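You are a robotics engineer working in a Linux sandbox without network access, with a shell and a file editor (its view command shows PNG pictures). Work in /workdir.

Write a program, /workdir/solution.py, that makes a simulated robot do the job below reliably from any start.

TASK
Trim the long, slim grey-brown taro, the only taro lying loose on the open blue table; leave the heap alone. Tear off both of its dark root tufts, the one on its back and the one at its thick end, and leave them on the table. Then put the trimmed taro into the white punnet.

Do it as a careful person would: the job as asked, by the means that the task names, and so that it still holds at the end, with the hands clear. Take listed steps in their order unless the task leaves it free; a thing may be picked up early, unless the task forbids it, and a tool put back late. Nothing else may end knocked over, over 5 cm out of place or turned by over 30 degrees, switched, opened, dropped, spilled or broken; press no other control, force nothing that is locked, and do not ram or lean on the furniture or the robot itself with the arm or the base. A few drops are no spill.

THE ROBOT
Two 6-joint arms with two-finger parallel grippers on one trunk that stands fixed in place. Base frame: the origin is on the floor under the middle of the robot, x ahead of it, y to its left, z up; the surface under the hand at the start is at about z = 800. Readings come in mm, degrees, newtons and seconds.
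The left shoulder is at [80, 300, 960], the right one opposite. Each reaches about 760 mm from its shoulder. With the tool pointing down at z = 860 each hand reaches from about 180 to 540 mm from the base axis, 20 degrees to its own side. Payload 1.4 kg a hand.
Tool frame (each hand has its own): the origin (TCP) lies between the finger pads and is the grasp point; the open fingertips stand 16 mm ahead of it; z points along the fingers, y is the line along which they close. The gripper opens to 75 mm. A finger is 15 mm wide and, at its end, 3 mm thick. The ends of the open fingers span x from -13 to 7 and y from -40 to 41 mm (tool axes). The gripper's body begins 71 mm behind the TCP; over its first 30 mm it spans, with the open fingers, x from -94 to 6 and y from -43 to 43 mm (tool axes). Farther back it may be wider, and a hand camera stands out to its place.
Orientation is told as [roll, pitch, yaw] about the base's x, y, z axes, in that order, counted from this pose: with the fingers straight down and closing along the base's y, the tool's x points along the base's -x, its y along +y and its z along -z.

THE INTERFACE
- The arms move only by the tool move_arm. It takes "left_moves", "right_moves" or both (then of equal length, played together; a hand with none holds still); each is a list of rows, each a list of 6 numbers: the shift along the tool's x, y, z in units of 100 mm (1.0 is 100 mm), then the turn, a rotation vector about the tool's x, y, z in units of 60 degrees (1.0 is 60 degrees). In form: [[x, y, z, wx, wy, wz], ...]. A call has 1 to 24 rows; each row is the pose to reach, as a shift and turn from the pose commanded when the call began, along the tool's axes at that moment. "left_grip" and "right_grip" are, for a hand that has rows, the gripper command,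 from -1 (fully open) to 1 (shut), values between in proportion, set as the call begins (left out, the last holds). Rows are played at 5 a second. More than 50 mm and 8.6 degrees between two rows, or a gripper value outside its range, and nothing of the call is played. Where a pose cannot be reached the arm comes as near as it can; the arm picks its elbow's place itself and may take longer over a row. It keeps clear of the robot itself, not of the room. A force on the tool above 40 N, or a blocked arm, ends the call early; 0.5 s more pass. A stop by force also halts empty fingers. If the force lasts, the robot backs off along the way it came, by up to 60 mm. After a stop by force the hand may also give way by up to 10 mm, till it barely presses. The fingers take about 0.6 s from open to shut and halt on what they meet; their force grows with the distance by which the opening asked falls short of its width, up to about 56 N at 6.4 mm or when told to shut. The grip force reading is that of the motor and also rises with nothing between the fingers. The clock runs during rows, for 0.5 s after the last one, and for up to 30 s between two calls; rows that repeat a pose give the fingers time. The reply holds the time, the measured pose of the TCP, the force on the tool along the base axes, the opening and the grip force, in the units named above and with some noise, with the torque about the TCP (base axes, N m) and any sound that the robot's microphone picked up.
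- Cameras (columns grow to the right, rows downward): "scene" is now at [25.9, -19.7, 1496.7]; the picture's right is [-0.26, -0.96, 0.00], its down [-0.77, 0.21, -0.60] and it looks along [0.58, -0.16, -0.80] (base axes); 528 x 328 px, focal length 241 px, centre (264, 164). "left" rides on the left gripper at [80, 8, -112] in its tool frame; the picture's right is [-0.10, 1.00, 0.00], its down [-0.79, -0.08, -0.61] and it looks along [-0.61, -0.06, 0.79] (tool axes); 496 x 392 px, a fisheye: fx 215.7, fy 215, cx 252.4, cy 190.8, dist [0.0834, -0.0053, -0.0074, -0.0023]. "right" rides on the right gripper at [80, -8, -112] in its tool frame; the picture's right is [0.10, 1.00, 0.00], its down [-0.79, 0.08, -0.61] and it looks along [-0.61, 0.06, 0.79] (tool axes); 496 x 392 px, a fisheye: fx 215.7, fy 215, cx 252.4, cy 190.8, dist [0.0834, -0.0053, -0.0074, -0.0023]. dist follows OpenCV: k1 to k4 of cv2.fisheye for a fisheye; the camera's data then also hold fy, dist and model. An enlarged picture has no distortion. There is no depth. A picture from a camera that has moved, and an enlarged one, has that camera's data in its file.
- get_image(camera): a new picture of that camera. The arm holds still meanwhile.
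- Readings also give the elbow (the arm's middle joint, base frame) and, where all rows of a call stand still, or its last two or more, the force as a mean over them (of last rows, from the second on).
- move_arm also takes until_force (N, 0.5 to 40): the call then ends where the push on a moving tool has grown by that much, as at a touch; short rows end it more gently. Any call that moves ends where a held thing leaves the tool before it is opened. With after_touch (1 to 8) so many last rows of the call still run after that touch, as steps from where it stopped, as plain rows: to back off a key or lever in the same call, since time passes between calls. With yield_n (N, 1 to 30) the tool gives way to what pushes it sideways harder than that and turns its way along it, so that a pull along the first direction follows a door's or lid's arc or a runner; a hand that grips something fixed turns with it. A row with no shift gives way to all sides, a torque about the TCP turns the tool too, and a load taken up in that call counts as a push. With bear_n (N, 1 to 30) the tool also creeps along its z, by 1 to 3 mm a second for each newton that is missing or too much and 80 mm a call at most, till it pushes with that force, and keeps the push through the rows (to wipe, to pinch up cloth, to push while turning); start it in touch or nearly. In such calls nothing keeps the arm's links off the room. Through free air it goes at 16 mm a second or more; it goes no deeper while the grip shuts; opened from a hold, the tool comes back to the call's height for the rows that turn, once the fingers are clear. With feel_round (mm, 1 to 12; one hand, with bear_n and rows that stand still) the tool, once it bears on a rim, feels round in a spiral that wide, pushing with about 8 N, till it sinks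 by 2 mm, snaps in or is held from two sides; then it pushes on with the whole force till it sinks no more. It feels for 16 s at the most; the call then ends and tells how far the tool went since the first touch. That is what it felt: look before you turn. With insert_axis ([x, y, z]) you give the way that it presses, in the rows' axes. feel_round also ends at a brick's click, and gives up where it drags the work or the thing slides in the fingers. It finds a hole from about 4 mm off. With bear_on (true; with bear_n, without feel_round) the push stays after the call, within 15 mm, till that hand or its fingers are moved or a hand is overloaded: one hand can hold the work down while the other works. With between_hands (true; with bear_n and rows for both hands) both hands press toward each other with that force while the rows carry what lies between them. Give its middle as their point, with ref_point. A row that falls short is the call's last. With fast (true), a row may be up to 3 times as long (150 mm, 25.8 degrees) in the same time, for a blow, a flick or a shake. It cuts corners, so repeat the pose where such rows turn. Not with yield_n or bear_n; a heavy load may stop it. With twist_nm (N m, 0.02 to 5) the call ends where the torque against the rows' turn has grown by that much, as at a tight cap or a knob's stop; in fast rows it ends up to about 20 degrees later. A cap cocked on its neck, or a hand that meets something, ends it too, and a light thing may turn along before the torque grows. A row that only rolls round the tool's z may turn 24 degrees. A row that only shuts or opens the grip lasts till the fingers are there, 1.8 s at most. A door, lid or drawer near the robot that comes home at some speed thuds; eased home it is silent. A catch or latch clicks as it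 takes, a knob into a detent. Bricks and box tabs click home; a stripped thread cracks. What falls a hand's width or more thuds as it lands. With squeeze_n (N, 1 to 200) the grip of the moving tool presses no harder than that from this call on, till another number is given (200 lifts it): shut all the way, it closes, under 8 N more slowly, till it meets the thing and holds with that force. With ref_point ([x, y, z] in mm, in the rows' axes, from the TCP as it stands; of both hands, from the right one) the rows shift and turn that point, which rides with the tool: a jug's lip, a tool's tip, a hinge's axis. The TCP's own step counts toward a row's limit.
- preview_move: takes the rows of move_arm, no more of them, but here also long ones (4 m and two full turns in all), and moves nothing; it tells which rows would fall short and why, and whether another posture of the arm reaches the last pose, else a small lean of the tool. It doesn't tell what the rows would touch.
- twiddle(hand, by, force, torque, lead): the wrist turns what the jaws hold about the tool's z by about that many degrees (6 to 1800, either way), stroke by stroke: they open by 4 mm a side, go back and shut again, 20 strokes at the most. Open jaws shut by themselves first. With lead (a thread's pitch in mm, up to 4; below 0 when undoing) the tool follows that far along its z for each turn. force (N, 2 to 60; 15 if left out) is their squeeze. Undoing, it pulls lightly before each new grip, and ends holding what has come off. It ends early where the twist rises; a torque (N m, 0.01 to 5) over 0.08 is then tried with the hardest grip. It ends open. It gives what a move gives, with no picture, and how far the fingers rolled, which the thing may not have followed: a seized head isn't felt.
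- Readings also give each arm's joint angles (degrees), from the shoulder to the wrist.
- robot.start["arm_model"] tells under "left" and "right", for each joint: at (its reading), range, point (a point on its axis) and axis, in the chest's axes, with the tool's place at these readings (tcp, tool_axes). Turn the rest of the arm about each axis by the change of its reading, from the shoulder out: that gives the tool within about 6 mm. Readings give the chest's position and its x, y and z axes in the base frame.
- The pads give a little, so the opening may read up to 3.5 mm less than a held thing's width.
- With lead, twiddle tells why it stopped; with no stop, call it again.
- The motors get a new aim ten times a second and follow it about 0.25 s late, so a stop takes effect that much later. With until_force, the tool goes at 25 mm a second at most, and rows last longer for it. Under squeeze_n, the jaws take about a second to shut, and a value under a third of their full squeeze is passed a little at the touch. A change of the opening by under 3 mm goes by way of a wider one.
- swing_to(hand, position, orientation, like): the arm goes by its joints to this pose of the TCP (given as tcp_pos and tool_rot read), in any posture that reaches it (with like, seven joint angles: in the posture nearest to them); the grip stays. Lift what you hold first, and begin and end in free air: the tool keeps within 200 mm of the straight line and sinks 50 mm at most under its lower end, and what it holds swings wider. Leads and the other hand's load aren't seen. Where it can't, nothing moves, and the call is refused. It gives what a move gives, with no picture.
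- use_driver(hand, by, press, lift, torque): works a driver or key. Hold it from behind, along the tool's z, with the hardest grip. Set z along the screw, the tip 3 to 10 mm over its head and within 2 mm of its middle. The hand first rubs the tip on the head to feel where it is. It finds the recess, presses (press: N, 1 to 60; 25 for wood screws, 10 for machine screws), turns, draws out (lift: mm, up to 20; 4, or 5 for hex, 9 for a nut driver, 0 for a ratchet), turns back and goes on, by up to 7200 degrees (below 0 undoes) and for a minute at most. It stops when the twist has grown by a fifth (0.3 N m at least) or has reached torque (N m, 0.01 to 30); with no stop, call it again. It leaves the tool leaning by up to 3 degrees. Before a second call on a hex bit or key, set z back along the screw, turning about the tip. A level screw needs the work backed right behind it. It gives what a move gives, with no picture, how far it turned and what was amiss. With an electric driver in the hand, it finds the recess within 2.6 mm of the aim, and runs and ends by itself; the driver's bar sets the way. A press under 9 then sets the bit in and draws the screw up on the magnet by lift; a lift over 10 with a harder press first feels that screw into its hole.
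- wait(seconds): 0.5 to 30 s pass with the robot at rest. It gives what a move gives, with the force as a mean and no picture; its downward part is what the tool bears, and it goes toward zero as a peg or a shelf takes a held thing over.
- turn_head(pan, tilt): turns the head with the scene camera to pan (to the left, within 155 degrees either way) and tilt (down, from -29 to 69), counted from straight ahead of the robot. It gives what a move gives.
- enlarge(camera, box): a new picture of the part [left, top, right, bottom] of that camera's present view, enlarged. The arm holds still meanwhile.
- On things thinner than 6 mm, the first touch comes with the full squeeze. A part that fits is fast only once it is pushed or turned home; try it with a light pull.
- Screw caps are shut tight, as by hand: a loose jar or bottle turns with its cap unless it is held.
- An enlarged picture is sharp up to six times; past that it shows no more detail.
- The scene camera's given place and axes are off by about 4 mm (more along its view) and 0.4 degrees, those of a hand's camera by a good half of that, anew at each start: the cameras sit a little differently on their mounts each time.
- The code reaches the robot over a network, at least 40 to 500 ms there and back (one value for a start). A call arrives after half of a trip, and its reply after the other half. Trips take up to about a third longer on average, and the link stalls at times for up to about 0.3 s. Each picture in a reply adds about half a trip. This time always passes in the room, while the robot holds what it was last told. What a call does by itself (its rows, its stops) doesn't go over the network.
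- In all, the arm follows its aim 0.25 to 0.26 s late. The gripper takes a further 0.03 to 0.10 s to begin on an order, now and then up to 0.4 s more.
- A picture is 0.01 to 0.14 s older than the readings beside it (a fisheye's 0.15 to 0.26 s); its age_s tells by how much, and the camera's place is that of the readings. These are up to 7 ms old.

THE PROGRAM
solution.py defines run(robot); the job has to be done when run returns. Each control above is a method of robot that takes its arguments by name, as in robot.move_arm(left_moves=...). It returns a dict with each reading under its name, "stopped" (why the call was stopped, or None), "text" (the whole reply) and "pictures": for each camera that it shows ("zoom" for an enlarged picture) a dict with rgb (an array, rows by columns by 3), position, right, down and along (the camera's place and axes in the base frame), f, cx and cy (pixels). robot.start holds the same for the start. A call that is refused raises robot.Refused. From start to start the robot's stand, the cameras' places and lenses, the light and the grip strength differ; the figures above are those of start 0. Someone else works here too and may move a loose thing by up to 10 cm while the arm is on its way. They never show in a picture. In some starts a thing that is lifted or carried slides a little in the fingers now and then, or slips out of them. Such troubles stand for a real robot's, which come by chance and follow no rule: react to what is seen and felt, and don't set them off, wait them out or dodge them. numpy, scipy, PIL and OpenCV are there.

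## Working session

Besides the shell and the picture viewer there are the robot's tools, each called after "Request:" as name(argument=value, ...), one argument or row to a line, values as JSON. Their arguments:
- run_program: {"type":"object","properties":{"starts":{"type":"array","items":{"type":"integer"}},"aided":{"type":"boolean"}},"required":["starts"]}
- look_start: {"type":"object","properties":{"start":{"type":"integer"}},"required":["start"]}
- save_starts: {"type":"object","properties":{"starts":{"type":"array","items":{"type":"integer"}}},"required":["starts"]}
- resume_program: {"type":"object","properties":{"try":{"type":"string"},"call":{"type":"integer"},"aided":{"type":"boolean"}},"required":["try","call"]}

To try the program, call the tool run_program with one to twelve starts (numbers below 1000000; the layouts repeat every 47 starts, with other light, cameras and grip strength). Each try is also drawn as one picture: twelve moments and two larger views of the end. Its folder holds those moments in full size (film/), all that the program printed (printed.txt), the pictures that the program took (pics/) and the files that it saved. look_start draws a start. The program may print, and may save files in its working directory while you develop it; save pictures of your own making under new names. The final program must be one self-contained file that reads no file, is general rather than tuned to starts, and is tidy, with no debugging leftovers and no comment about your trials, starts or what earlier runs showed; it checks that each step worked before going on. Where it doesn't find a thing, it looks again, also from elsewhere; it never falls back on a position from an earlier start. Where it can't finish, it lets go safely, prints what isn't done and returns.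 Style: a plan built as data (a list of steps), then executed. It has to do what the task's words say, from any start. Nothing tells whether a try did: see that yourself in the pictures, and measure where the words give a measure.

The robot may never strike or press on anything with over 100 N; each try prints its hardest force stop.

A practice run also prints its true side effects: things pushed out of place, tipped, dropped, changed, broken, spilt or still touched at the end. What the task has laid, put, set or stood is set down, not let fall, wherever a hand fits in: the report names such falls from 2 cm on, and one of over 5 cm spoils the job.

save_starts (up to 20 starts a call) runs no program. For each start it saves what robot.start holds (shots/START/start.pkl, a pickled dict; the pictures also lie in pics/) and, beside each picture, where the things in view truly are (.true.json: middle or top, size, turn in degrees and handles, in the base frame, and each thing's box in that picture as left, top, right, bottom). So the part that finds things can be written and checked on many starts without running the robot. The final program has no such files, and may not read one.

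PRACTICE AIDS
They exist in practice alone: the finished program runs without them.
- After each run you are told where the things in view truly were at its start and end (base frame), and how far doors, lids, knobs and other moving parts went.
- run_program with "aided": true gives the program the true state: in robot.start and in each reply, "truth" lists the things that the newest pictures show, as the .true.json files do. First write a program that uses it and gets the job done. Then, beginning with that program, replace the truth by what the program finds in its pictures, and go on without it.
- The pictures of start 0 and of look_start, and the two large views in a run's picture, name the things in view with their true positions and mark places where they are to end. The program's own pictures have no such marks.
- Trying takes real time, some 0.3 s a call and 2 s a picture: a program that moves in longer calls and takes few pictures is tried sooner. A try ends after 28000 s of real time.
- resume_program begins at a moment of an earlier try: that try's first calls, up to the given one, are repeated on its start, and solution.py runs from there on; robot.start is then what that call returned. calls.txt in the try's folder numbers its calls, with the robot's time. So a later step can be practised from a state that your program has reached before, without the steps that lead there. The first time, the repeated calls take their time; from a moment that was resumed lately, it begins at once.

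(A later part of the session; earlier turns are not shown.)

```bash
cd /workdir/dev && ls -la && cat build.sh && wc -l p*.py && cat p3_robot.py
```

```text
total 284
drwxr-xr-x 2 agent agent  4096 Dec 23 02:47 .
drwxr-xr-x 7 agent agent  4096 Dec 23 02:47 ..
-rwxr-xr-x 1 agent agent   191 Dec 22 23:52 build.sh
-rw-r--r-- 1 agent agent   702 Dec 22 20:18 common.py
-rw-r--r-- 1 agent agent  3981 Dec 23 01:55 dbg.py
-rw-r--r-- 1 agent agent  1160 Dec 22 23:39 ds.py
-rw-r--r-- 1 agent agent  1010 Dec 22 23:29 e1.py
-rw-r--r-- 1 agent agent   540 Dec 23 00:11 e10.py
-rw-r--r-- 1 agent agent  1391 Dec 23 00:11 e11.py
-rw-r--r-- 1 agent agent  1170 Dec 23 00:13 e12.py
-rw-r--r-- 1 agent agent   977 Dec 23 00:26 e13.py
-rw-r--r-- 1 agent agent  1043 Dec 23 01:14 e14.py
-rw-r--r-- 1 agent agent   376 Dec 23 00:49 e15.py
-rw-r--r-- 1 agent agent   414 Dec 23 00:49 e16.py
-rw-r--r-- 1 agent agent  1073 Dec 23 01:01 e17.py
-rw-r--r-- 1 agent agent   730 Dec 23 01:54 e18.py
-rw-r--r-- 1 agent agent  1167 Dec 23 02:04 e19.py
-rw-r--r-- 1 agent agent   264 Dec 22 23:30 e2.py
-rw-r--r-- 1 agent agent  1004 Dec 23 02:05 e20.py
-rw-r--r-- 1 agent agent  1015 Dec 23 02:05 e21.py
-rw-r--r-- 1 agent agent   415 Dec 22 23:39 e3.py
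-rw-r--r-- 1 agent agent   648 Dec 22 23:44 e4.py
-rw-r--r-- 1 agent agent   421 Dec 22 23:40 e5.py
-rw-r--r-- 1 agent agent   890 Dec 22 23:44 e6.py
-rw-r--r-- 1 agent agent  2307 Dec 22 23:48 e7.py
-rw-r--r-- 1 agent agent  1062 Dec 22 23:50 e8.py
-rw-r--r-- 1 agent agent   561 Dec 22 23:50 e9.py
-rw-r--r-- 1 agent agent   239 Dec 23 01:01 ed.py
-rw-r--r-- 1 agent agent  2909 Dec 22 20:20 kin.py
-rw-r--r-- 1 agent agent  2064 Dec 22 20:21 lib0.py
-rw-r--r-- 1 agent agent  5856 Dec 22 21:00 loc0.py
-rw-r--r-- 1 agent agent   739 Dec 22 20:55 mont.py
-rw-r--r-- 1 agent agent   519 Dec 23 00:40 mv.py
-rwxr-xr-x 1 agent agent   246 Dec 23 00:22 o.sh
-rw-r--r-- 1 agent agent  5401 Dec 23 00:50 p1_geometry.py
-rw-r--r-- 1 agent agent  3781 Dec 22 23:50 p1_old.txt
-rw-r--r-- 1 agent agent  9496 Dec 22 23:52 p2_pictures.py
-rw-r--r-- 1 agent agent  6884 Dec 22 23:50 p3_old.txt
-rw-r--r-- 1 agent agent 10153 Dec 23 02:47 p3_robot.py
-rw-r--r-- 1 agent agent 11880 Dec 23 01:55 p4_things.py
-rw-r--r-- 1 agent agent  5902 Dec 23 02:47 p5_space.py
-rw-r--r-- 1 agent agent 22304 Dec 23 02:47 p6_job.py
-rw-r--r-- 1 agent agent  1162 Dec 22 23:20 pinch.py
-rw-r--r-- 1 agent agent   863 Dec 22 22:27 sh.py
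-rw-r--r-- 1 agent agent   475 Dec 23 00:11 sim.py
-rwxr-xr-x 1 agent agent   592 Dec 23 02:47 st.sh
-rw-r--r-- 1 agent agent  4858 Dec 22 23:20 t1.py
-rw-r--r-- 1 agent agent   516 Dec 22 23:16 t2.py
-rw-r--r-- 1 agent agent   644 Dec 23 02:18 t3.py
-rw-r--r-- 1 agent agent   827 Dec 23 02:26 t4.py
-rw-r--r-- 1 agent agent   789 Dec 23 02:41 t5.py
-rw-r--r-- 1 agent agent   765 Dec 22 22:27 tr.py
-rw-r--r-- 1 agent agent   272 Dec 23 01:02 x_c1.py
-rw-r--r-- 1 agent agent  1258 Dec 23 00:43 x_settle.py
-rw-r--r-- 1 agent agent  2239 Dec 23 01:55 x_trouble.py
#!/bin/sh
cd /workdir/dev; cat p1_geometry.py p2_pictures.py p3_robot.py p4_things.py p5_space.py p6_job.py "$@" > ../solution.py; python3 -m py_compile ../solution.py; rm -rf ../__pycache__
  157 p1_geometry.py
  198 p2_pictures.py
  214 p3_robot.py
  233 p4_things.py
  116 p5_space.py
  478 p6_job.py
   16 pinch.py
 1412 total
# ------------------------------------------------------------------ the robot

class Hand:
    """One arm. Poses are true ones: the readings, corrected by what its camera saw of the table."""

    FULL_OPENING, REACH = 75.0, 760.0
    FRICTION_LAG, MOST_LAG = np.radians([0.25, 0.65, 0.5, 0.4, 0.35, 0.35]), np.radians(3.0)
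    JOINT_DOUBT = np.radians([0.7, 0.7, 0.7, 2.5, 2.5, 3.0])
    FINGER = wire([(5, 16), (-6, 16), (-22, 0), (-42, -20), (-60, -40), (-85, -55), (-100, -60), (3, -60)], 7)
    BODY = np.vstack([block((-98, -45, -92), (3, 45, -60), 14), block((-75, -29, -150), (-18, 29, -92), 20),
                      block((-18, -12, -128), (70, 12, -114), 20)])

    def __init__(self, rig, side):
        self.rig, self.side = rig, side
        self.outward = 1 if side == "left" else -1
        self.chain = Chain(rig.robot.start, side)
        self.q, self.lag = self.chain.home, np.zeros(6)
        self.bias = np.zeros(9)  # six joint offsets and a shift
        self.doubt = np.diag(np.r_[self.JOINT_DOUBT, 8.0, 8.0, 4.0] ** 2)
        self.take_readings()
        self.q_seen, self.home = self.q, self.pose
        self.camera = Camera(rig.robot, side)
        self.mount, self.calibrated = self.read.inverse() @ self.camera.view.pose, False
        self.load = None

    def reading(self, name):
        return self.rig.readings[f"{self.side}_{name}"]

    @property
    def opening(self):
        return self.reading("gripper_width")

    def take_readings(self):
        turned = Rotation.from_euler("xyz", self.reading("tool_rot"), degrees=True).as_matrix()
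        self.read = Pose(self.reading("tcp_pos"), turned @ np.diag([-1.0, 1.0, -1.0]))
        angles = np.radians(self.reading("joint angles"))[self.chain.joints]
        self.q = self.chain.solve(self.read, angles, bounded=False)

    def pose_at(self, q):
        return self.chain.forward(q + self.bias[:6])[0].shifted(self.bias[6:])

    @property
    def pose(self):
        return self.pose_at(self.q)

    def shape(self, opening=None):
        """Points on the fingers, body, camera and load, in the tool frame."""
        x, z = self.FINGER.T
        inner = np.full(len(z), (self.opening if opening is None else opening) / 2)
        outer = inner + np.interp(z, (-55, -20, 0, 16), (25, 10, 6, 3))
        parts = [np.c_[x, y, z] for y in (inner, outer, -inner, -outer)]
        parts += [self.BODY, (85, 8 * self.outward, -122) + 17 * BALL]
        return np.vstack(parts + ([self.load.points] if self.load else []))

    def joints_for(self, goal, near):
        """The joint readings at which the tool is truly at goal, or None."""
        offsets = self.bias[:6]
        q = self.chain.solve(goal.shifted(-self.bias[6:]), near + offsets)
        return None if q is None or self.chain.margin(q - offsets) < 0 else q - offsets

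    def posture_for(self, goal, margin=2.0):
        """Joint readings for goal that stay margin degrees off the joint stops, or None."""
        for roll in (0.0, 1.4, -1.4):
            q = self.joints_for(goal, np.r_[self.chain.home[:5], roll])
            if q is not None:
                return q if self.chain.margin(q) >= margin else None
        return None

    def calibrate(self):
        """Find where the camera sits on the hand from the open fingertips."""
        view = self.camera.closeup(self.camera.view.pose.outer(self.mount.inner([0, 0, 10])), 56)
        view.pose = self.mount
        tips = np.array([[5.2, y * (self.opening / 2 + 2.0), 16.0] for y in (-1, 1)])
        found = [find_fingertip(view, tip) for tip in tips]
        if all(apex is not None for apex in found):
            fit = least_squares(lambda x: (view.project(tips - x) - found).ravel(), np.zeros(3))
            if np.abs(fit.fun).max() < 2.5 and np.linalg.norm(fit.x) < 12:
                self.mount, self.calibrated = self.mount.shifted(fit.x), True

    def look(self):
        """Take a picture and correct the pose by it; False if the table was not recognised."""
        view = self.camera.picture(self.pose @ self.mount)
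        if not self.calibrated and self.opening > self.FULL_OPENING - 3:
            self.calibrate()
        located = self.rig.map.locate(view)
        if located is None:
            return False
        view.pose = located
        travel = min(1.0, np.abs(self.q - self.q_seen).max() / 0.6) + 0.1
        self.doubt += np.diag(np.r_[0.25 * self.JOINT_DOUBT, 1.5, 1.5, 1.5] ** 2) * travel ** 2
        gains = np.hstack([self.chain.forward(self.q + self.bias[:6])[1], np.eye(6, 3)])
        noise = np.diag([0.1] * 3 + [0.001] * 3) ** 2
        kalman = self.doubt @ gains.T @ np.linalg.inv(gains @ self.doubt @ gains.T + noise)
        for _ in range(3):
            self.bias = self.bias + kalman @ self.pose.twist_to(located @ self.mount.inverse())
        self.doubt = self.doubt - kalman @ gains @ self.doubt
        self.q_seen = self.q
        return True

    def _play(self, commands, **options):
        """Play joint commands as rows; returns why the call stopped, or None."""
        origin = self.chain.forward(self.q + self.lag)[0].inverse()
        poses = [origin @ self.chain.forward(q)[0] for q in commands]
        rows = [[*(pose.p / 100).tolist(), *(np.degrees(turn_of(pose.R)) / 60).tolist()] for pose in poses]
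        reply = self.rig.call("move_arm", **{f"{self.side}_moves": rows}, **options)
        self.lag = np.zeros(6) if reply["stopped"] else commands[-1] - self.q
        return reply["stopped"]

    def follow(self, path):
        """Go through joint positions, a row each, leading the joints by their friction."""
        commands, lag, before = [], self.lag, self.q
        for q in path:
            limit = np.clip(np.abs(lag) - 0.25 * np.abs(q - before), self.FRICTION_LAG, self.MOST_LAG)
            lag = np.clip(lag + q - before, -limit, limit)
            commands.append(q + lag)
            before = q
        for first in range(0, len(commands), 24):
            stopped = self._play(commands[first:first + 24])
            if stopped:
                raise Trouble(f"the {self.side} hand was stopped: {stopped}")
            if np.abs(self.lag).max() > 2.5 * self.MOST_LAG:
                raise Trouble(f"the {self.side} hand does not follow")

    def line(self, q, goal, step):
        """Joint positions along the straight way from q to goal, step millimetres apart, or None."""
        start = self.pose_at(q)
        twist = start.twist_to(goal)
        count = int(max(np.linalg.norm(twist[:3]) / step, np.linalg.norm(twist[3:]) / min(0.1, step / 100))) + 2
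        path = [q]
        for i in range(count):
            path.append(self.joints_for(start.nudged(twist * (i + 1) / count), path[-1]))
            if path[-1] is None:
                return None
        return path[1:]

    def sweep(self, q, goal, step):
        """Joint positions along which all joints turn evenly from q to goal, or None."""
        end = self.posture_for(goal, 0)
        if end is None:
            return None
        poses = [self.pose_at(between) for between in np.linspace(q, end, 11)]
        twists = np.array([a.twist_to(b) for a, b in zip(poses, poses[1:])])
        count = 10 * max(np.linalg.norm(twists[:, :3], axis=1).max() / step,
                         np.linalg.norm(twists[:, 3:], axis=1).max() / 0.1)
        return list(np.linspace(q, end, int(count) + 3)[1:])

    def move(self, goal, step=12.0):
        """Go straight to goal."""
        path = self.line(self.q, goal, step)
        if path is None:
            raise Trouble(f"the {self.side} hand cannot reach {np.round(goal.p)}")
        self.follow(path)

    def settle(self, goal, within=1.2, step=5.0):
        """Creep through free air until the tool is that near to goal, allowing a little more with each try."""
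        for attempt in range(12):
            if np.linalg.norm(goal.p - self.pose.p) <= within + 0.25 * attempt:
                return
            self.move(goal, step)
        raise Trouble(f"the {self.side} hand is held up")

    def lower(self, goal):
        """Ease a load down to goal without pressing on if it comes to rest earlier."""
        for _ in range(3):
            if self.pose.p[2] < goal.p[2] + 2:
                return
            self.move(goal, 4)

    def tug(self, twist, squeeze):
        """Move the command on by twist in four rows, however far the tool trails it; tells why it stopped early."""
        q = self.q + self.lag
        pose, commands = self.pose_at(q), []
        for _ in range(4):
            pose = pose.nudged(twist / 4)
            q = self.joints_for(pose, q)
            if q is None:
                raise Trouble(f"the {self.side} hand cannot pull any farther")
            commands.append(q)
        return self._play(commands, squeeze_n=squeeze)

    def grip(self, opening):
        """Open or close the fingers to opening."""
        command = float(np.clip(1 - 2 * opening / self.FULL_OPENING, -1, 1))
        unlimited = {"squeeze_n": 200} if opening < self.opening else {}
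        self._play([self.q + self.lag] * 3, **{f"{self.side}_grip": command}, **unlimited)

    def shut(self, squeeze=200):
        """Shut the fingers with at most that force in newtons; returns the opening at which they halt."""
        self._play([self.q + self.lag] * 3, **{f"{self.side}_grip": 1.0}, squeeze_n=squeeze)
        return self.opening


class Rig:
    """The robot: its head, its two hands and the latest readings."""

    def __init__(self, robot):
        self.robot, self.readings = robot, robot.start
        self.map = TableMap()
        self.pops = 0  # a tuft pops as it tears off
        robot.turn_head(pan=5, tilt=55)
        self.head = Camera(robot, "scene")
        self.left, self.right = self.hands = Hand(self, "left"), Hand(self, "right")

    def call(self, name, **arguments):
        self.readings = getattr(self.robot, name)(**arguments)
        self.pops += str(self.readings.get("heard")).count("pop")
        for hand in self.hands:
            hand.take_readings()
        return self.readings

    def other(self, hand):
        return self.left if hand is self.right else self.right
```

```bash
cd /workdir/dev && cat p6_job.py
```

```text
# ------------------------------------------------------------------ the job

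class Job:
    """The steps of the job. Each checks its outcome and raises Trouble if it has not worked."""

    HEADINGS = (-108, -100, -116)  # ways for the thick end to point that suit both hands
    HANDY_PLACE = np.array([420.0, 100.0, TABLE_Z])

    def __init__(self, robot):
        self.rig = Rig(robot)
        self.head, self.left, self.right = self.rig.head, self.rig.left, self.rig.right
        self.space = Workspace(self.rig)
        self.tufts = []
        self.trimmed = self.packed = False
        self.grasp_width = 0.0

    @property
    def taro(self):
        return self.space.taro

    # Looking

    def cameras(self):
        """Cameras with a fresh view of the table, each from another place than the one before."""
        self.head.picture()
        yield self.head
        for hand in self.rig.hands:
            self.space.travel(hand, hand.home.shifted((-70, 90 * hand.outward, 70)))
        self.head.picture()
        yield self.head
        for hand in self.rig.hands:
            self.space.travel(hand, Pose((380, 140 * hand.outward, 960), tool_axes(0, 85)))
            hand.look()
            yield hand.camera
            self.park(hand)

    def find_punnet(self, camera):
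        for rough in Punnet.candidates(camera.view):
            if np.linalg.norm(rough.centre - self.right.chain.points[0]) < Hand.REACH + 60:
                view = camera.closeup(rough.centre + 25 * UP, 140)
                for punnet in Punnet.candidates(view):
                    if punnet.is_hollow(view) and np.linalg.norm(punnet.centre - rough.centre) < 40:
                        return punnet
        return None

    def watch_punnet(self):
        """Follow the punnet if it has been moved; True if it is where it was."""
        known = self.space.punnet
        found = known.traced(self.head.closeup(known.centre + 25 * UP, 250))
        if found is None:
            raise Trouble("the punnet is not where it was")
        self.space.punnet = found
        return found is known

    def find_taro(self, camera):
        """The tuber on the open table; once it has been seen, only one near that place will do."""
        last = self.taro.centre if self.taro else self.HANDY_PLACE
        places = find_lumps(camera.view, -0.1, 700, 4500, 0.55)
        for distance, place in sorted((np.linalg.norm(place - last), tuple(place)) for place in places):
            if distance < 350 or not self.taro:
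                heading = self.taro.heading if self.taro and distance < 15 else None
                taro = Taro.measure(Patch.take(camera, np.array(place)), heading=heading)
                if taro:
                    return taro
        return None

    def note_loose_tufts(self, camera):
        """Add the tufts that camera sees lying on the table to those known."""
        view = camera.closeup((480, 0, TABLE_Z), 330) if camera is self.head else camera.view
        for place in find_lumps(view, 0.25, 80, 900, 0.85):
            others = [known for known in self.space.loose_tufts if np.linalg.norm(known - place) > 35]
            if len(others) < len(self.space.loose_tufts) or Patch.take(camera, place).has_fibres():
                self.space.loose_tufts = others + [place]

    def survey(self):
        """With both hands empty and out of the way, find the punnet and the taro and chart the table."""
        self.withdraw()
        punnet = taro = None
        for camera in self.cameras():
            punnet = punnet or self.find_punnet(camera)
            self.space.punnet = punnet or self.space.punnet
            self.packed = bool(self.trimmed and punnet and self.punnet_holds_taro())
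            if self.packed:
                return
            taro = taro or self.find_taro(camera)
            if punnet and taro:
                break
        else:
            raise Trouble(f"the {'taro' if punnet else 'punnet'} is nowhere to be seen")
        self.space.taro, self.space.loose_tufts = taro, []
        self.withdraw()
        self.space.chart(self.head.picture())
        self.note_loose_tufts(self.head)
        if not self.rig.map.known.any():
            for x, y, radius in ((470, 170, 140), (470, -60, 140), (*punnet.centre[:2], 190), (520, 50, 320)):
                self.rig.map.add(self.head.closeup((x, y, TABLE_Z), radius))
            for hand in self.rig.hands:
                hand.look()

    def take_bearings(self, hand):
        """Correct the hand's pose by the table, from a little higher up if it is not recognised from here."""
        if not hand.look():
            pose = hand.pose
            hand.move(pose.raised(30))
            if not hand.look():
                raise Trouble(f"the {hand.side} camera does not recognise the table")
            hand.move(pose)

    def resight(self, hand):
        """Make sure that the taro still lies ahead of hand, and measure it anew if the camera is above it."""
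        patch = Patch.take(hand.camera, self.taro.centre)
        if patch.shows_table(0.7 * self.taro.radius):
            raise Trouble("the taro is not where it was")
        if patch.pose.R[2, 2] < -0.9:
            self.space.taro = Taro.measure(patch) or self.taro

    def examine(self):
        """Measure the taro in the left hand and the tufts on it."""
        self.check_grip(self.left)
        self.left.look()
        expected = self.left.pose.outer(self.left.load.points.mean(0))
        above = Patch.take(self.left.camera, expected)
        taro = Taro.measure(above, expected[2], azimuth_of(self.left.pose.R[:, 2]))
        if taro is None or np.linalg.norm(taro.centre - expected) > 15:
            raise Trouble("the taro has slid in the left hand")
        self.space.taro = taro
        self.tufts = taro.find_tufts([above, Patch.take(self.head, taro.centre)])

    def punnet_holds_taro(self):
        view = self.head.closeup(self.space.punnet.centre + 25 * UP, 130)
        return any(area > 750 for _, area in self.space.punnet.contents(view))

    # Taking and letting go

    def park(self, hand):
        if np.linalg.norm(hand.pose.p - hand.home.p) > 40:
            self.space.travel(hand, hand.home)

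    def check_grip(self, hand):
        if hand.opening < 0.7 * self.grasp_width:
            hand.load = None
            raise Trouble(f"the taro has slipped out of the {hand.side} hand")

    def take(self, hand, choose):
        """Close in on the taro and grip it; choose gives the grasp for the taro as last seen."""
        def grasp():
            pose = choose(self.taro, 2)
            if pose is None:
                raise Trouble(f"the {hand.side} hand cannot get at the taro")
            return pose

        self.space.travel(hand, run_up(grasp()))
        self.take_bearings(hand)
        self.resight(hand)
        hand.settle(grasp().backed(45), within=2, step=12)
        hand.look()
        self.resight(hand)
        pose = grasp()
        hand.settle(pose, step=6)
        hand.look()
        hand.settle(pose)
        self.grasp_width = hand.shut()
        if not -12 < self.grasp_width - 2 * self.taro.radius < 12:
            raise Trouble(f"the {hand.side} hand has missed the taro")
        hand.load = Load(pose.inner(self.taro.surface()), hand.pose)

    def carry(self, hand, goal, lift=12.0):
        """Lift the taro a little and set it on the table again with the tool at goal."""
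        hand.move(hand.pose.raised(lift), 5)
        self.space.travel(hand, goal.raised(lift), 12)
        hand.look()
        self.check_grip(hand)
        hand.settle(goal.raised(lift), within=3)
        hand.lower(goal)
        hand.load = hand.load._replace(rest=goal)

    def let_go(self, hand, opening=Hand.FULL_OPENING):
        """Set down whatever hand holds, open it and draw it back."""
        if hand.load and hand.opening > 5:
            rest = hand.load.rest
            if np.linalg.norm(hand.pose.p - rest.p) > 15:
                self.space.travel(hand, rest.raised(15), 15)
            hand.lower(rest)
        hand.load = None
        if hand.opening < opening - 5:
            hand.grip(opening)
        pose = hand.pose
        if pose.p[2] < TABLE_Z + 65:
            inward = unit(hand.chain.points[1] - pose.p)
            retreats = (pose.backed(25).raised(35), pose.raised(45), pose.raised(40).shifted(20 * inward))
            hand.follow(next(filter(None, (hand.line(hand.q, retreat, 8) for retreat in retreats)), []))

    def withdraw(self):
        """Leave both hands open, empty and parked."""
        for hand in (self.right, self.left):
            self.let_go(hand, min(Hand.FULL_OPENING, max(PINCH_OPENING, hand.opening + 22)))
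            self.park(hand)
            if hand.opening < Hand.FULL_OPENING - 2:
                hand.grip(Hand.FULL_OPENING)

    def spots(self, headings, near):
        """Motions that take the taro to a bare place in front of the robot, those ending near that point first."""
        places = [np.array([x, y, self.taro.centre[2]]) for x in range(340, 521, 20) for y in range(30, 191, 40)]
        goals = [(np.linalg.norm(place - near) + 4 * abs(heading - headings[0]), level_pose(place, heading))
                 for place in places if self.space.room(place) > 75 for heading in headings]
        return [goal @ self.taro.frame.inverse() for _, goal in sorted(goals, key=lambda entry: entry[0])]

    def fetch(self, choose):
        """Move the taro, with either hand, until choose finds a grasp for it."""
        for _ in range(3):
            if choose(self.taro, 6):
                return
            hand, grasp, goal = self.plan_fetch(choose)
            seen_at = self.taro.centre
            self.take(hand, lambda taro, margin: grasp.shifted(taro.centre - seen_at))
            self.carry(hand, goal)
            self.survey()
        raise Trouble("the taro stays out of reach")

    def plan_fetch(self, choose):
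        """A hand, its grasp and where to take that, so that choose finds a grasp or at least comes nearer to one."""
        grasps = list(carrying_grasps(self.taro, (55, 45, 70, 38), (0, 180), (0, -15, 15, -30, 30, -42, 42)))
        swing = wrapped(self.HEADINGS[0] - self.taro.heading)
        for share in (1, 0.7, 0.4, 0):
            motions = self.spots([self.taro.heading + share * swing], self.HANDY_PLACE)[:12]
            motions = [motion for motion in motions if share < 1 or choose(self.taro.moved(motion), 8)]
            for margin, hand in itertools.product((5, 2), self.rig.hands):
                for grasp in itertools.islice(self.space.approachable(hand, grasps, margin), 8):
                    for goal in self.space.approachable(hand, (motion @ grasp for motion in motions), 5):
                        return hand, grasp, goal
        raise Trouble("neither hand can get at the taro")

    # Trimming

    def holding_grasp(self, taro, margin):
        """A grasp from the left, so that the head and the right hand both get at the tufts."""
        grasps = (grasp for grasp in holding_grasps(taro) if abs(azimuth_of(grasp.R[:, 2]) + 95) < 45 - 2 * margin)
        return next(self.space.approachable(self.left, grasps, margin), None)

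    def hold(self):
        self.fetch(self.holding_grasp)
        self.take(self.left, self.holding_grasp)
        self.examine()

    def tuft(self, kind):
        return next((tuft for tuft in self.tufts if tuft.kind == kind), None)

    def choose_pinch(self, tuft, margin, best=None, motion=STAYING):
        """The first of the best pinches that the right hand can make once the taro has been given motion."""
        clearance = self.space.gauge(self.right, PINCH_OPENING, motion @ self.left.pose, spare=2 * margin - 4)
        for pinch in itertools.islice(pinches(self.taro.moved(motion), tuft), best):
            if self.space.can_approach(self.right, pinch.pose, clearance, margin):
                return pinch
        return None

    def shift_held(self, suits, lift=12.0):
        """Carry the held taro to the nearest spot for whose motion suits is true; False if there is none."""
        rest = self.left.pose.raised(self.left.load.rest.p[2] - self.left.pose.p[2])
        for motion in self.spots(self.HEADINGS, self.taro.centre):
            goal = motion @ rest
            if self.left.posture_for(goal, 8) is not None and suits(motion):
                self.carry(self.left, goal, lift)
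                self.examine()
                return True
        return False

    def present(self):
        """Have the taro where the right hand can pinch its tufts well, or failing that at all."""
        def in_reach(margin, best, motion=STAYING):
            return all(self.choose_pinch(tuft, margin, best, motion) for tuft in self.tufts)

        self.watch_punnet()
        for margin, best in ((8, 1), (6, 1), (6, 6), (4, None)):
            if in_reach(margin, best) or self.shift_held(lambda motion: in_reach(margin + 2, best, motion)):
                return
        raise Trouble("the tufts cannot be reached")

    def tear(self, kind):
        """Pinch the tuft of that kind, pull it off with a twist and lay it on the table."""
        tuft, hand = self.tuft(kind), self.right
        if tuft is None:
            return
        pinch = self.choose_pinch(tuft, 4)
        if pinch is None:
            raise Trouble(f"the {kind} tuft cannot be reached")
        hand.grip(PINCH_OPENING)
        self.space.travel(hand, run_up(pinch.pose))
        self.take_bearings(hand)
        hand.settle(pinch.pose.backed(28), within=2, step=12)
        hand.look()
        hand.settle(pinch.pose, step=4)
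        hand.look()
        hand.settle(pinch.pose, within=1)
        self.pull_off(pinch)
        clear = pinch.pose.shifted(16 * pinch.pull)
        hand.move(clear, 5)
        hand.move(clear.shifted(-35 * unit(clear.R[:, 2] * (1, 1, 0))), 10)
        self.lay_aside()

    def pull_off(self, pinch):
        """Nip the tuft, then wrench and twist it, squeezing hard only while it holds: a loose one would shoot out."""
        hand, pops = self.right, self.rig.pops
        hand.grip(NIP_OPENING)
        hand.shut(GENTLE_SQUEEZE)
        attached = self.left.pose.inner(hand.pose.p)
        for stage in range(6):
            free = self.rig.pops > pops or np.linalg.norm(self.left.pose.inner(hand.pose.p) - attached) > 16
            twist = np.r_[7 * pinch.pull + 9 * pinch.pose.R[:, 1], -np.radians(8 * (stage < 3)) * pinch.pull]
            if free or hand.tug(twist, squeeze=GENTLE_SQUEEZE + 6 * stage):
                if stage > 1:
                    hand.shut(GENTLE_SQUEEZE)
                return
        raise Trouble("the tuft does not come off")

    def lay_aside(self):
        """Lay the tuft in the right hand on a bare part of the table, away from the work."""
        hand = self.right
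        self.watch_punnet()
        places = [np.array([x, y, TABLE_Z + 25]) for x, y in itertools.product(range(300, 501, 20), range(-260, 1, 20))]
        places = [place for place in places if np.linalg.norm(place - self.taro.centre) > 170 and self.space.room(place) > 55]
        places.sort(key=lambda place: np.linalg.norm(place - hand.pose.p) + place[0] / 2)
        clearance = self.space.gauge(hand, PINCH_OPENING, spare=10)
        poses = (Pose(place, tool_axes(azimuth, 50)) for place in places for azimuth in (60, 30))
        rest = next((pose for pose in poses if self.space.can_approach(hand, pose, clearance, 5)), None)
        if rest is None:
            raise Trouble("there is no room for the tuft")
        hand.load = Load((0, 0, 6) + TUFT_RADIUS * BALL, rest) if hand.opening > 5 else None
        self.space.travel(hand, rest.raised(18), 15)
        if hand.load:
            hand.look()
            self.let_go(hand, PINCH_OPENING + 5)
            self.space.loose_tufts.append(np.r_[rest.p[:2], TABLE_Z + 10])

    def confirm(self, kind):
        """See that the tuft of that kind is gone."""
        if self.tuft(kind) is None:
            return
        before = len(self.tufts)
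        self.left.lower(self.left.load.rest)
        self.examine()
        if len(self.tufts) >= before:
            # What lies loose beside the taro stays behind when the taro is lifted away.
            seen = self.taro.frame.outer([tuft.local for tuft in self.tufts])
            self.shift_held(lambda motion: np.linalg.norm(seen - motion.outer(self.taro.centre), axis=1).min() > 85, 25)
        self.note_loose_tufts(self.head)
        if len(self.tufts) >= before:
            raise Trouble(f"the {kind} tuft is still on the taro")

    def release(self):
        """Leave the taro on the table and see from above that it is bare."""
        if self.tufts:
            raise Trouble("the taro is not bare yet")
        self.let_go(self.left, 70)
        self.left.look()
        above = Patch.take(self.left.camera, self.taro.centre)
        taro = Taro.measure(above)
        if taro is None:
            raise Trouble("the taro has rolled away")
        self.space.taro = taro
        beside = [taro.frame.outer(tuft.local) for tuft in taro.find_tufts([above])]
        if beside and self.rig.pops < 2:
            raise Trouble("the taro is not bare yet")
        self.space.loose_tufts += beside
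        self.trimmed = True
        self.park(self.left)

    # Packing

    def packing_grasp(self, taro, margin):
        return next(self.space.approachable(self.right, carrying_grasps(taro, (45, 38, 55)), margin), None)

    def pick_up(self):
        self.watch_punnet()
        self.fetch(self.packing_grasp)
        self.right.grip(Hand.FULL_OPENING)
        self.take(self.right, self.packing_grasp)

    def choose_placing(self):
        """A tool pose that sets the taro on the floor of the punnet."""
        hand, punnet = self.right, self.space.punnet
        held_at = np.degrees(np.arcsin(-hand.load.rest.R[2, 2]))
        bearing = azimuth_of(punnet.centre - hand.chain.points[0])
        clearance = self.space.gauge(hand, self.grasp_width + 18, spare=-3)
        options = ranked((-8, 2, -18, 14, -30, 30), (0, 5, -5, 12, -12), (10, 0, 20, -10))
        for margin, (swerve, tip, farther) in itertools.product((4, 3, 2), options):
            axes = tool_axes(bearing + swerve, held_at + tip)
            points = hand.load.points @ axes.T
            middle = punnet.centre + farther * unit(axes[:, 2] * (1, 1, 0)) - points.mean(0) * (1, 1, 0)
            pose = Pose(middle + (punnet.FLOOR + 1.5 - points[:, 2].min()) * UP, axes)
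            stops = [pose.raised(height) for height in (70, 35, 0)]
            if all(clearance(stop) > 0 and hand.posture_for(stop, margin) is not None for stop in stops):
                return pose
        raise Trouble("the right hand cannot reach into the punnet")

    def bring_over(self, pose):
        """Carry the taro over the rim to above pose; False if the punnet has been moved meanwhile."""
        over = pose.raised(Punnet.HEIGHT + 11)
        for stop in (over.shifted(-130 * unit(pose.R[:, 2] * (1, 1, 0))), over):
            self.space.travel(self.right, stop, 20)
            self.right.look()
            self.check_grip(self.right)
            if not self.watch_punnet():
                return False
        self.right.settle(over, within=2)
        return True

    def pack(self):
        """Set the taro down in the punnet."""
        hand = self.right
        self.check_grip(hand)
        self.space.travel(hand, hand.load.rest.raised(15), 8)
        placings = (self.choose_placing() for _ in range(3))
        pose = next((pose for pose in placings if self.bring_over(pose)), None)
        if pose is None:
            raise Trouble("the punnet does not stay in place")
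        hand.lower(pose)
        hand.load, self.space.taro = None, self.taro.moved(pose @ hand.load.rest.inverse())
        hand.grip(self.grasp_width + 18)
        hand.move(pose.raised(Punnet.HEIGHT + 15), 10)

    def verify(self):
        self.withdraw()
        self.head.picture()
        self.space.punnet = self.find_punnet(self.head) or self.space.punnet
        if not self.punnet_holds_taro():
            raise Trouble("the taro is not in the punnet")
        self.space.loose_tufts = []
        for camera in self.cameras():
            self.note_loose_tufts(camera)
            if len(self.space.loose_tufts) >= 2:
                break
        self.withdraw()
        if len(self.space.loose_tufts) < 2:
            print(f"Not seen on the table: {2 - len(self.space.loose_tufts)} of the two tufts.")
        print("The trimmed taro is in the punnet.")


# ------------------------------------------------------------------ the plan

# After trouble the plan starts over; a step is left out once the job has reached the state named by unless.
Step = namedtuple("Step", "name action arguments unless", defaults=((), None))

PLAN = [
    Step("survey the table", Job.survey),
    Step("hold the taro", Job.hold, unless="trimmed"),
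    Step("present the tufts", Job.present, unless="trimmed"),
    Step("tear off the back tuft", Job.tear, ["back"], "trimmed"),
    Step("check the back", Job.confirm, ["back"], "trimmed"),
    Step("present the end tuft", Job.present, unless="trimmed"),
    Step("tear off the end tuft", Job.tear, ["end"], "trimmed"),
    Step("check the thick end", Job.confirm, ["end"], "trimmed"),
    Step("let go of the taro", Job.release, unless="trimmed"),
    Step("pick the taro up", Job.pick_up, unless="packed"),
    Step("put the taro into the punnet", Job.pack, unless="packed"),
    Step("check the result", Job.verify),
]
GIVING_UP = [Step("let go and draw back", Job.withdraw)]
MOST_ATTEMPTS = 10


def execute(job, plan):
    """Carry out the steps in turn; False as soon as one of them fails."""
    for step in plan:
        if step.unless and getattr(job, step.unless):
            continue
        try:
            step.action(job, *step.arguments)
        except (Trouble, job.rig.robot.Refused) as trouble:
            print(f"Could not {step.name}: {trouble}.")
            return False
    return True


def run(robot):
    job = Job(robot)
    if not any(execute(job, PLAN) for _ in range(MOST_ATTEMPTS)):
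        execute(job, GIVING_UP)
        print("Not done: " + ("" if job.trimmed else "trimming the taro, and ") + "putting the taro into the punnet.")
```

```bash
cd /workdir/dev && cat p1_geometry.py p2_pictures.py
```

```text
"""Tear the two root tufts off the loose taro, leave them on the table and put the taro into the punnet.

The left hand holds the taro down while the right one pinches each tuft off; the right one then packs it.
Lengths are in millimetres and angles in degrees, except for joint angles and rotation vectors (radians).
"""
import itertools
from collections import namedtuple

import cv2
import numpy as np
from scipy.optimize import least_squares
from scipy.spatial import cKDTree
from scipy.spatial.transform import Rotation

TABLE_Z = 800.0
UP = np.array([0.0, 0.0, 1.0])


class Trouble(Exception):
    """A step did not work out."""


# ------------------------------------------------------------------ geometry

def unit(v):
    return v / (np.linalg.norm(v, axis=-1, keepdims=True) + 1e-12)


def turn(vector):
    """Rotation matrix of a rotation vector in radians."""
    return cv2.Rodrigues(np.asarray(vector, float))[0]


def turn_of(matrix):
    return Rotation.from_matrix(matrix).as_rotvec()


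def tool_axes(azimuth, slope, roll=0.0):
    """Axes of a tool that points towards azimuth and by slope below the level (degrees)."""
    return Rotation.from_euler("ZYZ", [azimuth, slope + 90, roll], degrees=True).as_matrix()


def azimuth_of(v):
    return np.degrees(np.arctan2(v[1], v[0]))


def wrapped(angle):
    return (angle + 180) % 360 - 180


def wire(corners, spacing):
    """Points along a closed polygon."""
    corners = np.array(corners, float)
    return np.vstack([np.linspace(a, b, int(np.linalg.norm(b - a) / spacing) + 1, endpoint=False)
                      for a, b in zip(corners, np.roll(corners, -1, 0))])


def block(low, high, spacing):
    """Points that fill a box."""
    return np.array(list(itertools.product(*(np.linspace(a, b, int((b - a) / spacing) + 2) for a, b in zip(low, high)))))


def ranked(*options):
    """All combinations of the options, those nearest to the first value of each coming first."""
    best = [option[0] for option in options]
    return sorted(itertools.product(*options), key=lambda choice: np.abs(np.subtract(choice, best)).sum())


BALL = unit(block([-1] * 3, [1] * 3, 0.7))


class Pose:
    """A place p and axes R in the base frame."""

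    def __init__(self, p, R):
        self.p, self.R = np.array(p, float), np.array(R, float)

    def __matmul__(self, other):
        return Pose(self.outer(other.p), self.R @ other.R)

    def inverse(self):
        return Pose(-self.p @ self.R, self.R.T)

    def outer(self, points):
        return np.asarray(points) @ self.R.T + self.p

    def inner(self, points):
        return (np.asarray(points) - self.p) @ self.R

    def shifted(self, shift):
        return Pose(self.p + shift, self.R)

    def raised(self, height):
        return self.shifted(height * UP)

    def backed(self, distance):
        return self.shifted(-distance * self.R[:, 2])

    def nudged(self, twist):
        return Pose(self.p + twist[:3], turn(twist[3:]) @ self.R)

    def twist_to(self, other):
        return np.r_[other.p - self.p, turn_of(other.R @ self.R.T)]


def level_pose(place, heading):
    return Pose(place, turn(np.radians(heading) * UP))


STAYING = level_pose(np.zeros(3), 0)


class Chain:
    """Forward and inverse kinematics of one arm."""

    def __init__(self, start, side):
        model = start["arm_model"][side]
        chest = Pose(start["chest position"], np.transpose(start["chest axes"]))
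        self.joints = real = [i for i, (low, high) in enumerate(model["range"]) if high > low]
        self.home = np.radians(model["at"])[real]
        self.low, self.high = np.radians(model["range"])[real].T
        self.points = chest.outer(np.array(model["point"])[real])
        self.axes = unit(np.array(model["axis"])[real] @ chest.R.T)
        self.tool = chest @ Pose(model["tcp"], turn(turn_of(np.transpose(model["tool_axes"]))))

    def forward(self, q):
        """The tool's pose, its Jacobian and the joints' places."""
        R, t = np.eye(3), np.zeros(3)
        points, axes = np.empty((6, 3)), np.empty((6, 3))
        for i in range(6):
            points[i], axes[i] = R @ self.points[i] + t, R @ self.axes[i]
            R = R @ turn(self.axes[i] * (q[i] - self.home[i]))
            t = points[i] - R @ self.points[i]
        pose = Pose(t, R) @ self.tool
        return pose, np.vstack([np.cross(axes, pose.p - points).T, axes.T]), points

    def solve(self, goal, q, bounded=True):
        """Joint angles near q that reach goal, or None."""
        weight = np.array([1, 1, 1, 150, 150, 150.0])
        for _ in range(30):
            pose, jacobian, _ = self.forward(q)
            error, jacobian = weight * pose.twist_to(goal), weight[:, None] * jacobian
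            if np.linalg.norm(error) < 0.03:
                return q
            step = np.linalg.solve(jacobian.T @ jacobian + 30 * np.eye(6), jacobian.T @ error)
            moved = q + step * min(1.0, 0.5 / np.abs(step).max())
            moved = np.clip(moved, self.low, self.high) if bounded else moved
            if np.abs(moved - q).max() < 1e-5:
                break
            q = moved
        return None if bounded else q

    def margin(self, q):
        """Degrees left to the nearest joint stop; an elbow that is nearly straight counts as being near one."""
        return min(np.degrees(np.minimum(q - self.low, self.high - q).min()), (np.degrees(q[2]) - 15) / 6)


# ------------------------------------------------------------------ pictures

def blur(image, sigma):
    return cv2.GaussianBlur(np.asarray(image, np.float32), (0, 0), sigma)


def sample(image, pixels):
    pixels = np.clip(pixels, -1e4, 1e4).astype(np.float32)
    return cv2.remap(np.asarray(image, np.float32), pixels[..., 0], pixels[..., 1], cv2.INTER_LINEAR)


def disc(radius):
    return cv2.getStructuringElement(cv2.MORPH_ELLIPSE, (2 * int(round(radius)) + 1,) * 2)


class View:
    """A picture with its camera; pose overrides the camera's place as read."""

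    ANGLES = np.linspace(0, 1.45, 300)

    def __init__(self, picture, pose=None):
        self.picture, self.rgb = picture, np.asarray(picture["rgb"])
        axes = np.transpose([picture["right"], picture["down"], picture["along"]])
        self.pose = pose or Pose(picture["position"], turn(turn_of(axes)))
        self.focal = np.array([picture["f"], picture.get("fy", picture["f"])])
        self.centre = np.array([picture["cx"], picture["cy"]]) - 0.5
        self.fisheye = picture["dist"] if picture.get("model") == "fisheye" else None
        self.size = np.array(self.rgb.shape[1::-1])

    def _bend(self, angle):
        return angle * np.polyval([*self.fisheye[::-1], 1.0], angle ** 2)

    def project(self, points):
        local = self.pose.inner(points)
        if self.fisheye is None:
            return self.centre + self.focal * local[..., :2] / np.maximum(local[..., 2:], 1e-3)
        angle = np.arctan2(np.linalg.norm(local[..., :2], axis=-1, keepdims=True), local[..., 2:])
        return self.centre + self.focal * unit(local[..., :2]) * self._bend(np.minimum(angle, self.ANGLES[-1]))

    def rays(self, pixels):
        flat = (np.asarray(pixels, float) - self.centre) / self.focal
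        radius = np.linalg.norm(flat, axis=-1, keepdims=True)
        if self.fisheye is None:
            angle = np.arctan(radius)
        else:
            angle = np.interp(radius, self._bend(self.ANGLES), self.ANGLES)
        return np.concatenate([unit(flat) * np.sin(angle), np.cos(angle)], -1) @ self.pose.R.T

    def on_level(self, pixels, z):
        rays = self.rays(pixels)
        return self.pose.p + rays * (z - self.pose.p[2]) / np.minimum(rays[..., 2:], -1e-3)

    def pixels(self):
        return np.dstack(np.meshgrid(*map(np.arange, self.size))).astype(float)

    def scale(self, point):
        """Pixels per millimetre across the line of sight at point."""
        across = unit(np.cross(point - self.pose.p, self.pose.R[:, 1]))
        return float(np.linalg.norm(self.project(point + across) - self.project(point)))

    def box(self, points):
        """The part of the picture that holds points, as enlarge takes it."""
        pixels = self.project(points)
        low = np.clip(pixels.min(0), 0, self.size - 16)
        high = np.clip(pixels.max(0), low + 16, self.size)
        return [int(x) for x in (*low, *high)]

    def tones(self, sigma=0.8):
        """Blueness (log of blue over red) and brightness."""
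        rgb = blur(self.rgb, sigma) + 4
        return np.log(rgb[..., 2] / rgb[..., 0]), rgb.mean(2)

    def bare_table(self):
        """Blueness, and the mask of what is well lit table top."""
        blueness, brightness = self.tones()
        blue = blueness > 0.3
        lit = brightness > 0.5 * (np.median(brightness[blue]) if blue.any() else 255)
        return blueness, lit & (blur(blue & lit, 6) > 0.15)


class Camera:
    """One of the robot's cameras, with its colours and brightness balanced on the table top."""

    def __init__(self, robot, name):
        self.robot, self.name, self.gains = robot, name, np.ones(3, np.float32)
        self.view = self.picture()
        x, y, _ = np.moveaxis(self.view.on_level(self.view.pixels(), TABLE_Z), -1, 0)
        blueness, brightness = (tone[(400 < x) & (x < 750) & (abs(y) < 450)] for tone in self.view.tones())
        lit = brightness > 0.6 * np.percentile(brightness, 75)
        cast = np.percentile(blueness[lit], 90) - 0.65
        self.gains = (np.exp([cast / 2, 0, -cast / 2]) * 160 / np.median(brightness[lit])).astype(np.float32)
        self.view = self._balanced(self.view.picture, self.view.pose)

    def _balanced(self, picture, pose):
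        return View({**picture, "rgb": np.asarray(picture["rgb"]) * self.gains}, pose)

    def picture(self, pose=None):
        """A new picture; it becomes the present view."""
        self.view = self._balanced(self.robot.get_image(camera=self.name)["pictures"][self.name], pose)
        return self.view

    def closeup(self, point, radius):
        """An enlarged picture of the ball round point, for a camera that has not moved since its present view."""
        sight = np.asarray(point, float) - self.view.pose.p
        across = unit(np.cross(sight, self.view.pose.R[:, 1]))
        along = unit(np.cross(sight, across))
        box = self.view.box(point + radius * np.array([across, -across, along, -along]))
        return self._balanced(self.robot.enlarge(camera=self.name, box=box)["pictures"]["zoom"], self.view.pose)


class TableMap:
    """The stains of the table top as the head sees them; hand cameras are placed against it."""

    CORNER, CELL, SHAPE = np.array([200.0, -500.0]), 1.25, (880, 560)
    ROUNDS = ((20, 40, 20, 5.0), (16, 10, 16, 2.0), (14, 4, 12, 1.0))  # patch, reach, spacing, tolerance

    def __init__(self):
        self.blueness = np.zeros(self.SHAPE, np.float32)
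        self.known = np.zeros(self.SHAPE, bool)

    def add(self, view):
        xy = self.CORNER + self.CELL * np.dstack(np.meshgrid(*map(np.arange, self.SHAPE[::-1])))
        pixels = view.project(np.dstack([xy, np.full(self.SHAPE, TABLE_Z)]))
        blueness, bare = view.bare_table()
        new = (sample(bare, pixels) > 0.99) & ~self.known
        self.blueness[new] = sample(blueness, pixels)[new]
        self.known |= new

    def _render(self, view):
        pixels = view.pixels()
        cells = (view.on_level(pixels, TABLE_Z)[..., :2] - self.CORNER) / self.CELL
        return sample(self.blueness, cells), (sample(self.known, cells) > 0.9) & (view.rays(pixels)[..., 2] < -0.15)

    @staticmethod
    def _detail(image, mask):
        fine, coarse = (blur(image * mask, s) / (blur(mask, s) + 1e-3) for s in (1.2, 8))
        return (fine - coarse) * mask

    @staticmethod
    def _match(expected, seen, usable, half, reach, spacing):
        """Pairs of pixels that show the same patch of table."""
        seen = np.pad(seen, reach)
        pairs = []
        for y, x in itertools.product(*(range(half, n - half, spacing) for n in expected.shape)):
            patch = np.s_[y - half:y + half + 1, x - half:x + half + 1]
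            if usable[patch].mean() < 0.9 or expected[patch].std() < 0.015:
                continue
            window = seen[y - half:y + half + 1 + 2 * reach, x - half:x + half + 1 + 2 * reach]
            score = cv2.matchTemplate(window, expected[patch], cv2.TM_CCOEFF_NORMED)
            _, best, _, (i, j) = cv2.minMaxLoc(score)
            if best > 0.55 and 0 < i < 2 * reach and 0 < j < 2 * reach:
                di, dj = (0.5 * (a - c) / min(a - 2 * b + c, -1e-6)
                          for a, b, c in (score[j, i - 1:i + 2], score[j - 1:j + 2, i]))
                pairs.append([(x, y), (x + i - reach + di, y + j - reach + dj)])
        return np.array(pairs).reshape(-1, 2, 2)

    def locate(self, view):
        """The camera's true pose, or None if too little of the table is recognised."""
        blueness, bare = view.bare_table()
        seen = self._detail(blueness, bare)
        for half, reach, spacing, tolerance in self.ROUNDS:
            rendered, known = self._render(view)
            pairs = self._match(self._detail(rendered, known), seen, known & bare, half, reach, spacing)
            if len(pairs) < 10:
                return None
            points = view.on_level(pairs[:, 0], TABLE_Z)

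            def misses(twist):
                return View(view.picture, view.pose.nudged(twist)).project(points) - pairs[:, 1]

            def cost(twist):
                return np.r_[misses(twist).ravel() / tolerance, twist[:3] / 15, twist[3:] / 0.1]

            twist = np.zeros(6)
            for width in (2.4, 0.6):
                twist = least_squares(cost, twist, loss="cauchy", f_scale=width, x_scale=[1] * 3 + [0.01] * 3).x
            agreeing = np.linalg.norm(misses(twist), axis=1) < 1.5
            view = View(view.picture, view.pose.nudged(twist))
        return view.pose if agreeing.sum() >= max(25, 0.4 * len(agreeing)) else None


def find_fingertip(view, expected):
    """The pixel of the apex of the dark finger that should end at the point expected, or None."""
    scale, (u, v) = view.scale(expected), view.project(expected)
    left, top = int(u - 14 * scale), int(v - 12 * scale)
    if min(left, top) < 0:
        return None
    window = view.tones()[1][top:int(v + 20 * scale), left:int(u + 14 * scale)]
    dark = window < (0.65 * np.percentile(window, 8) + 0.35 * np.percentile(window, 70))
    dark = cv2.morphologyEx(dark.astype(np.uint8), cv2.MORPH_OPEN, disc(0.4 * scale))
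    _, labels = cv2.connectedComponents(dark)
    if not labels[-1].any():
        return None
    rows, columns = np.nonzero(labels == np.bincount(labels[-1][labels[-1] > 0]).argmax())
    apex = np.array([columns[rows <= rows.min() + 0.6 * scale].mean() + left, rows.min() + top])
    return apex if np.linalg.norm(apex - (u, v)) < 9 * scale else None
```

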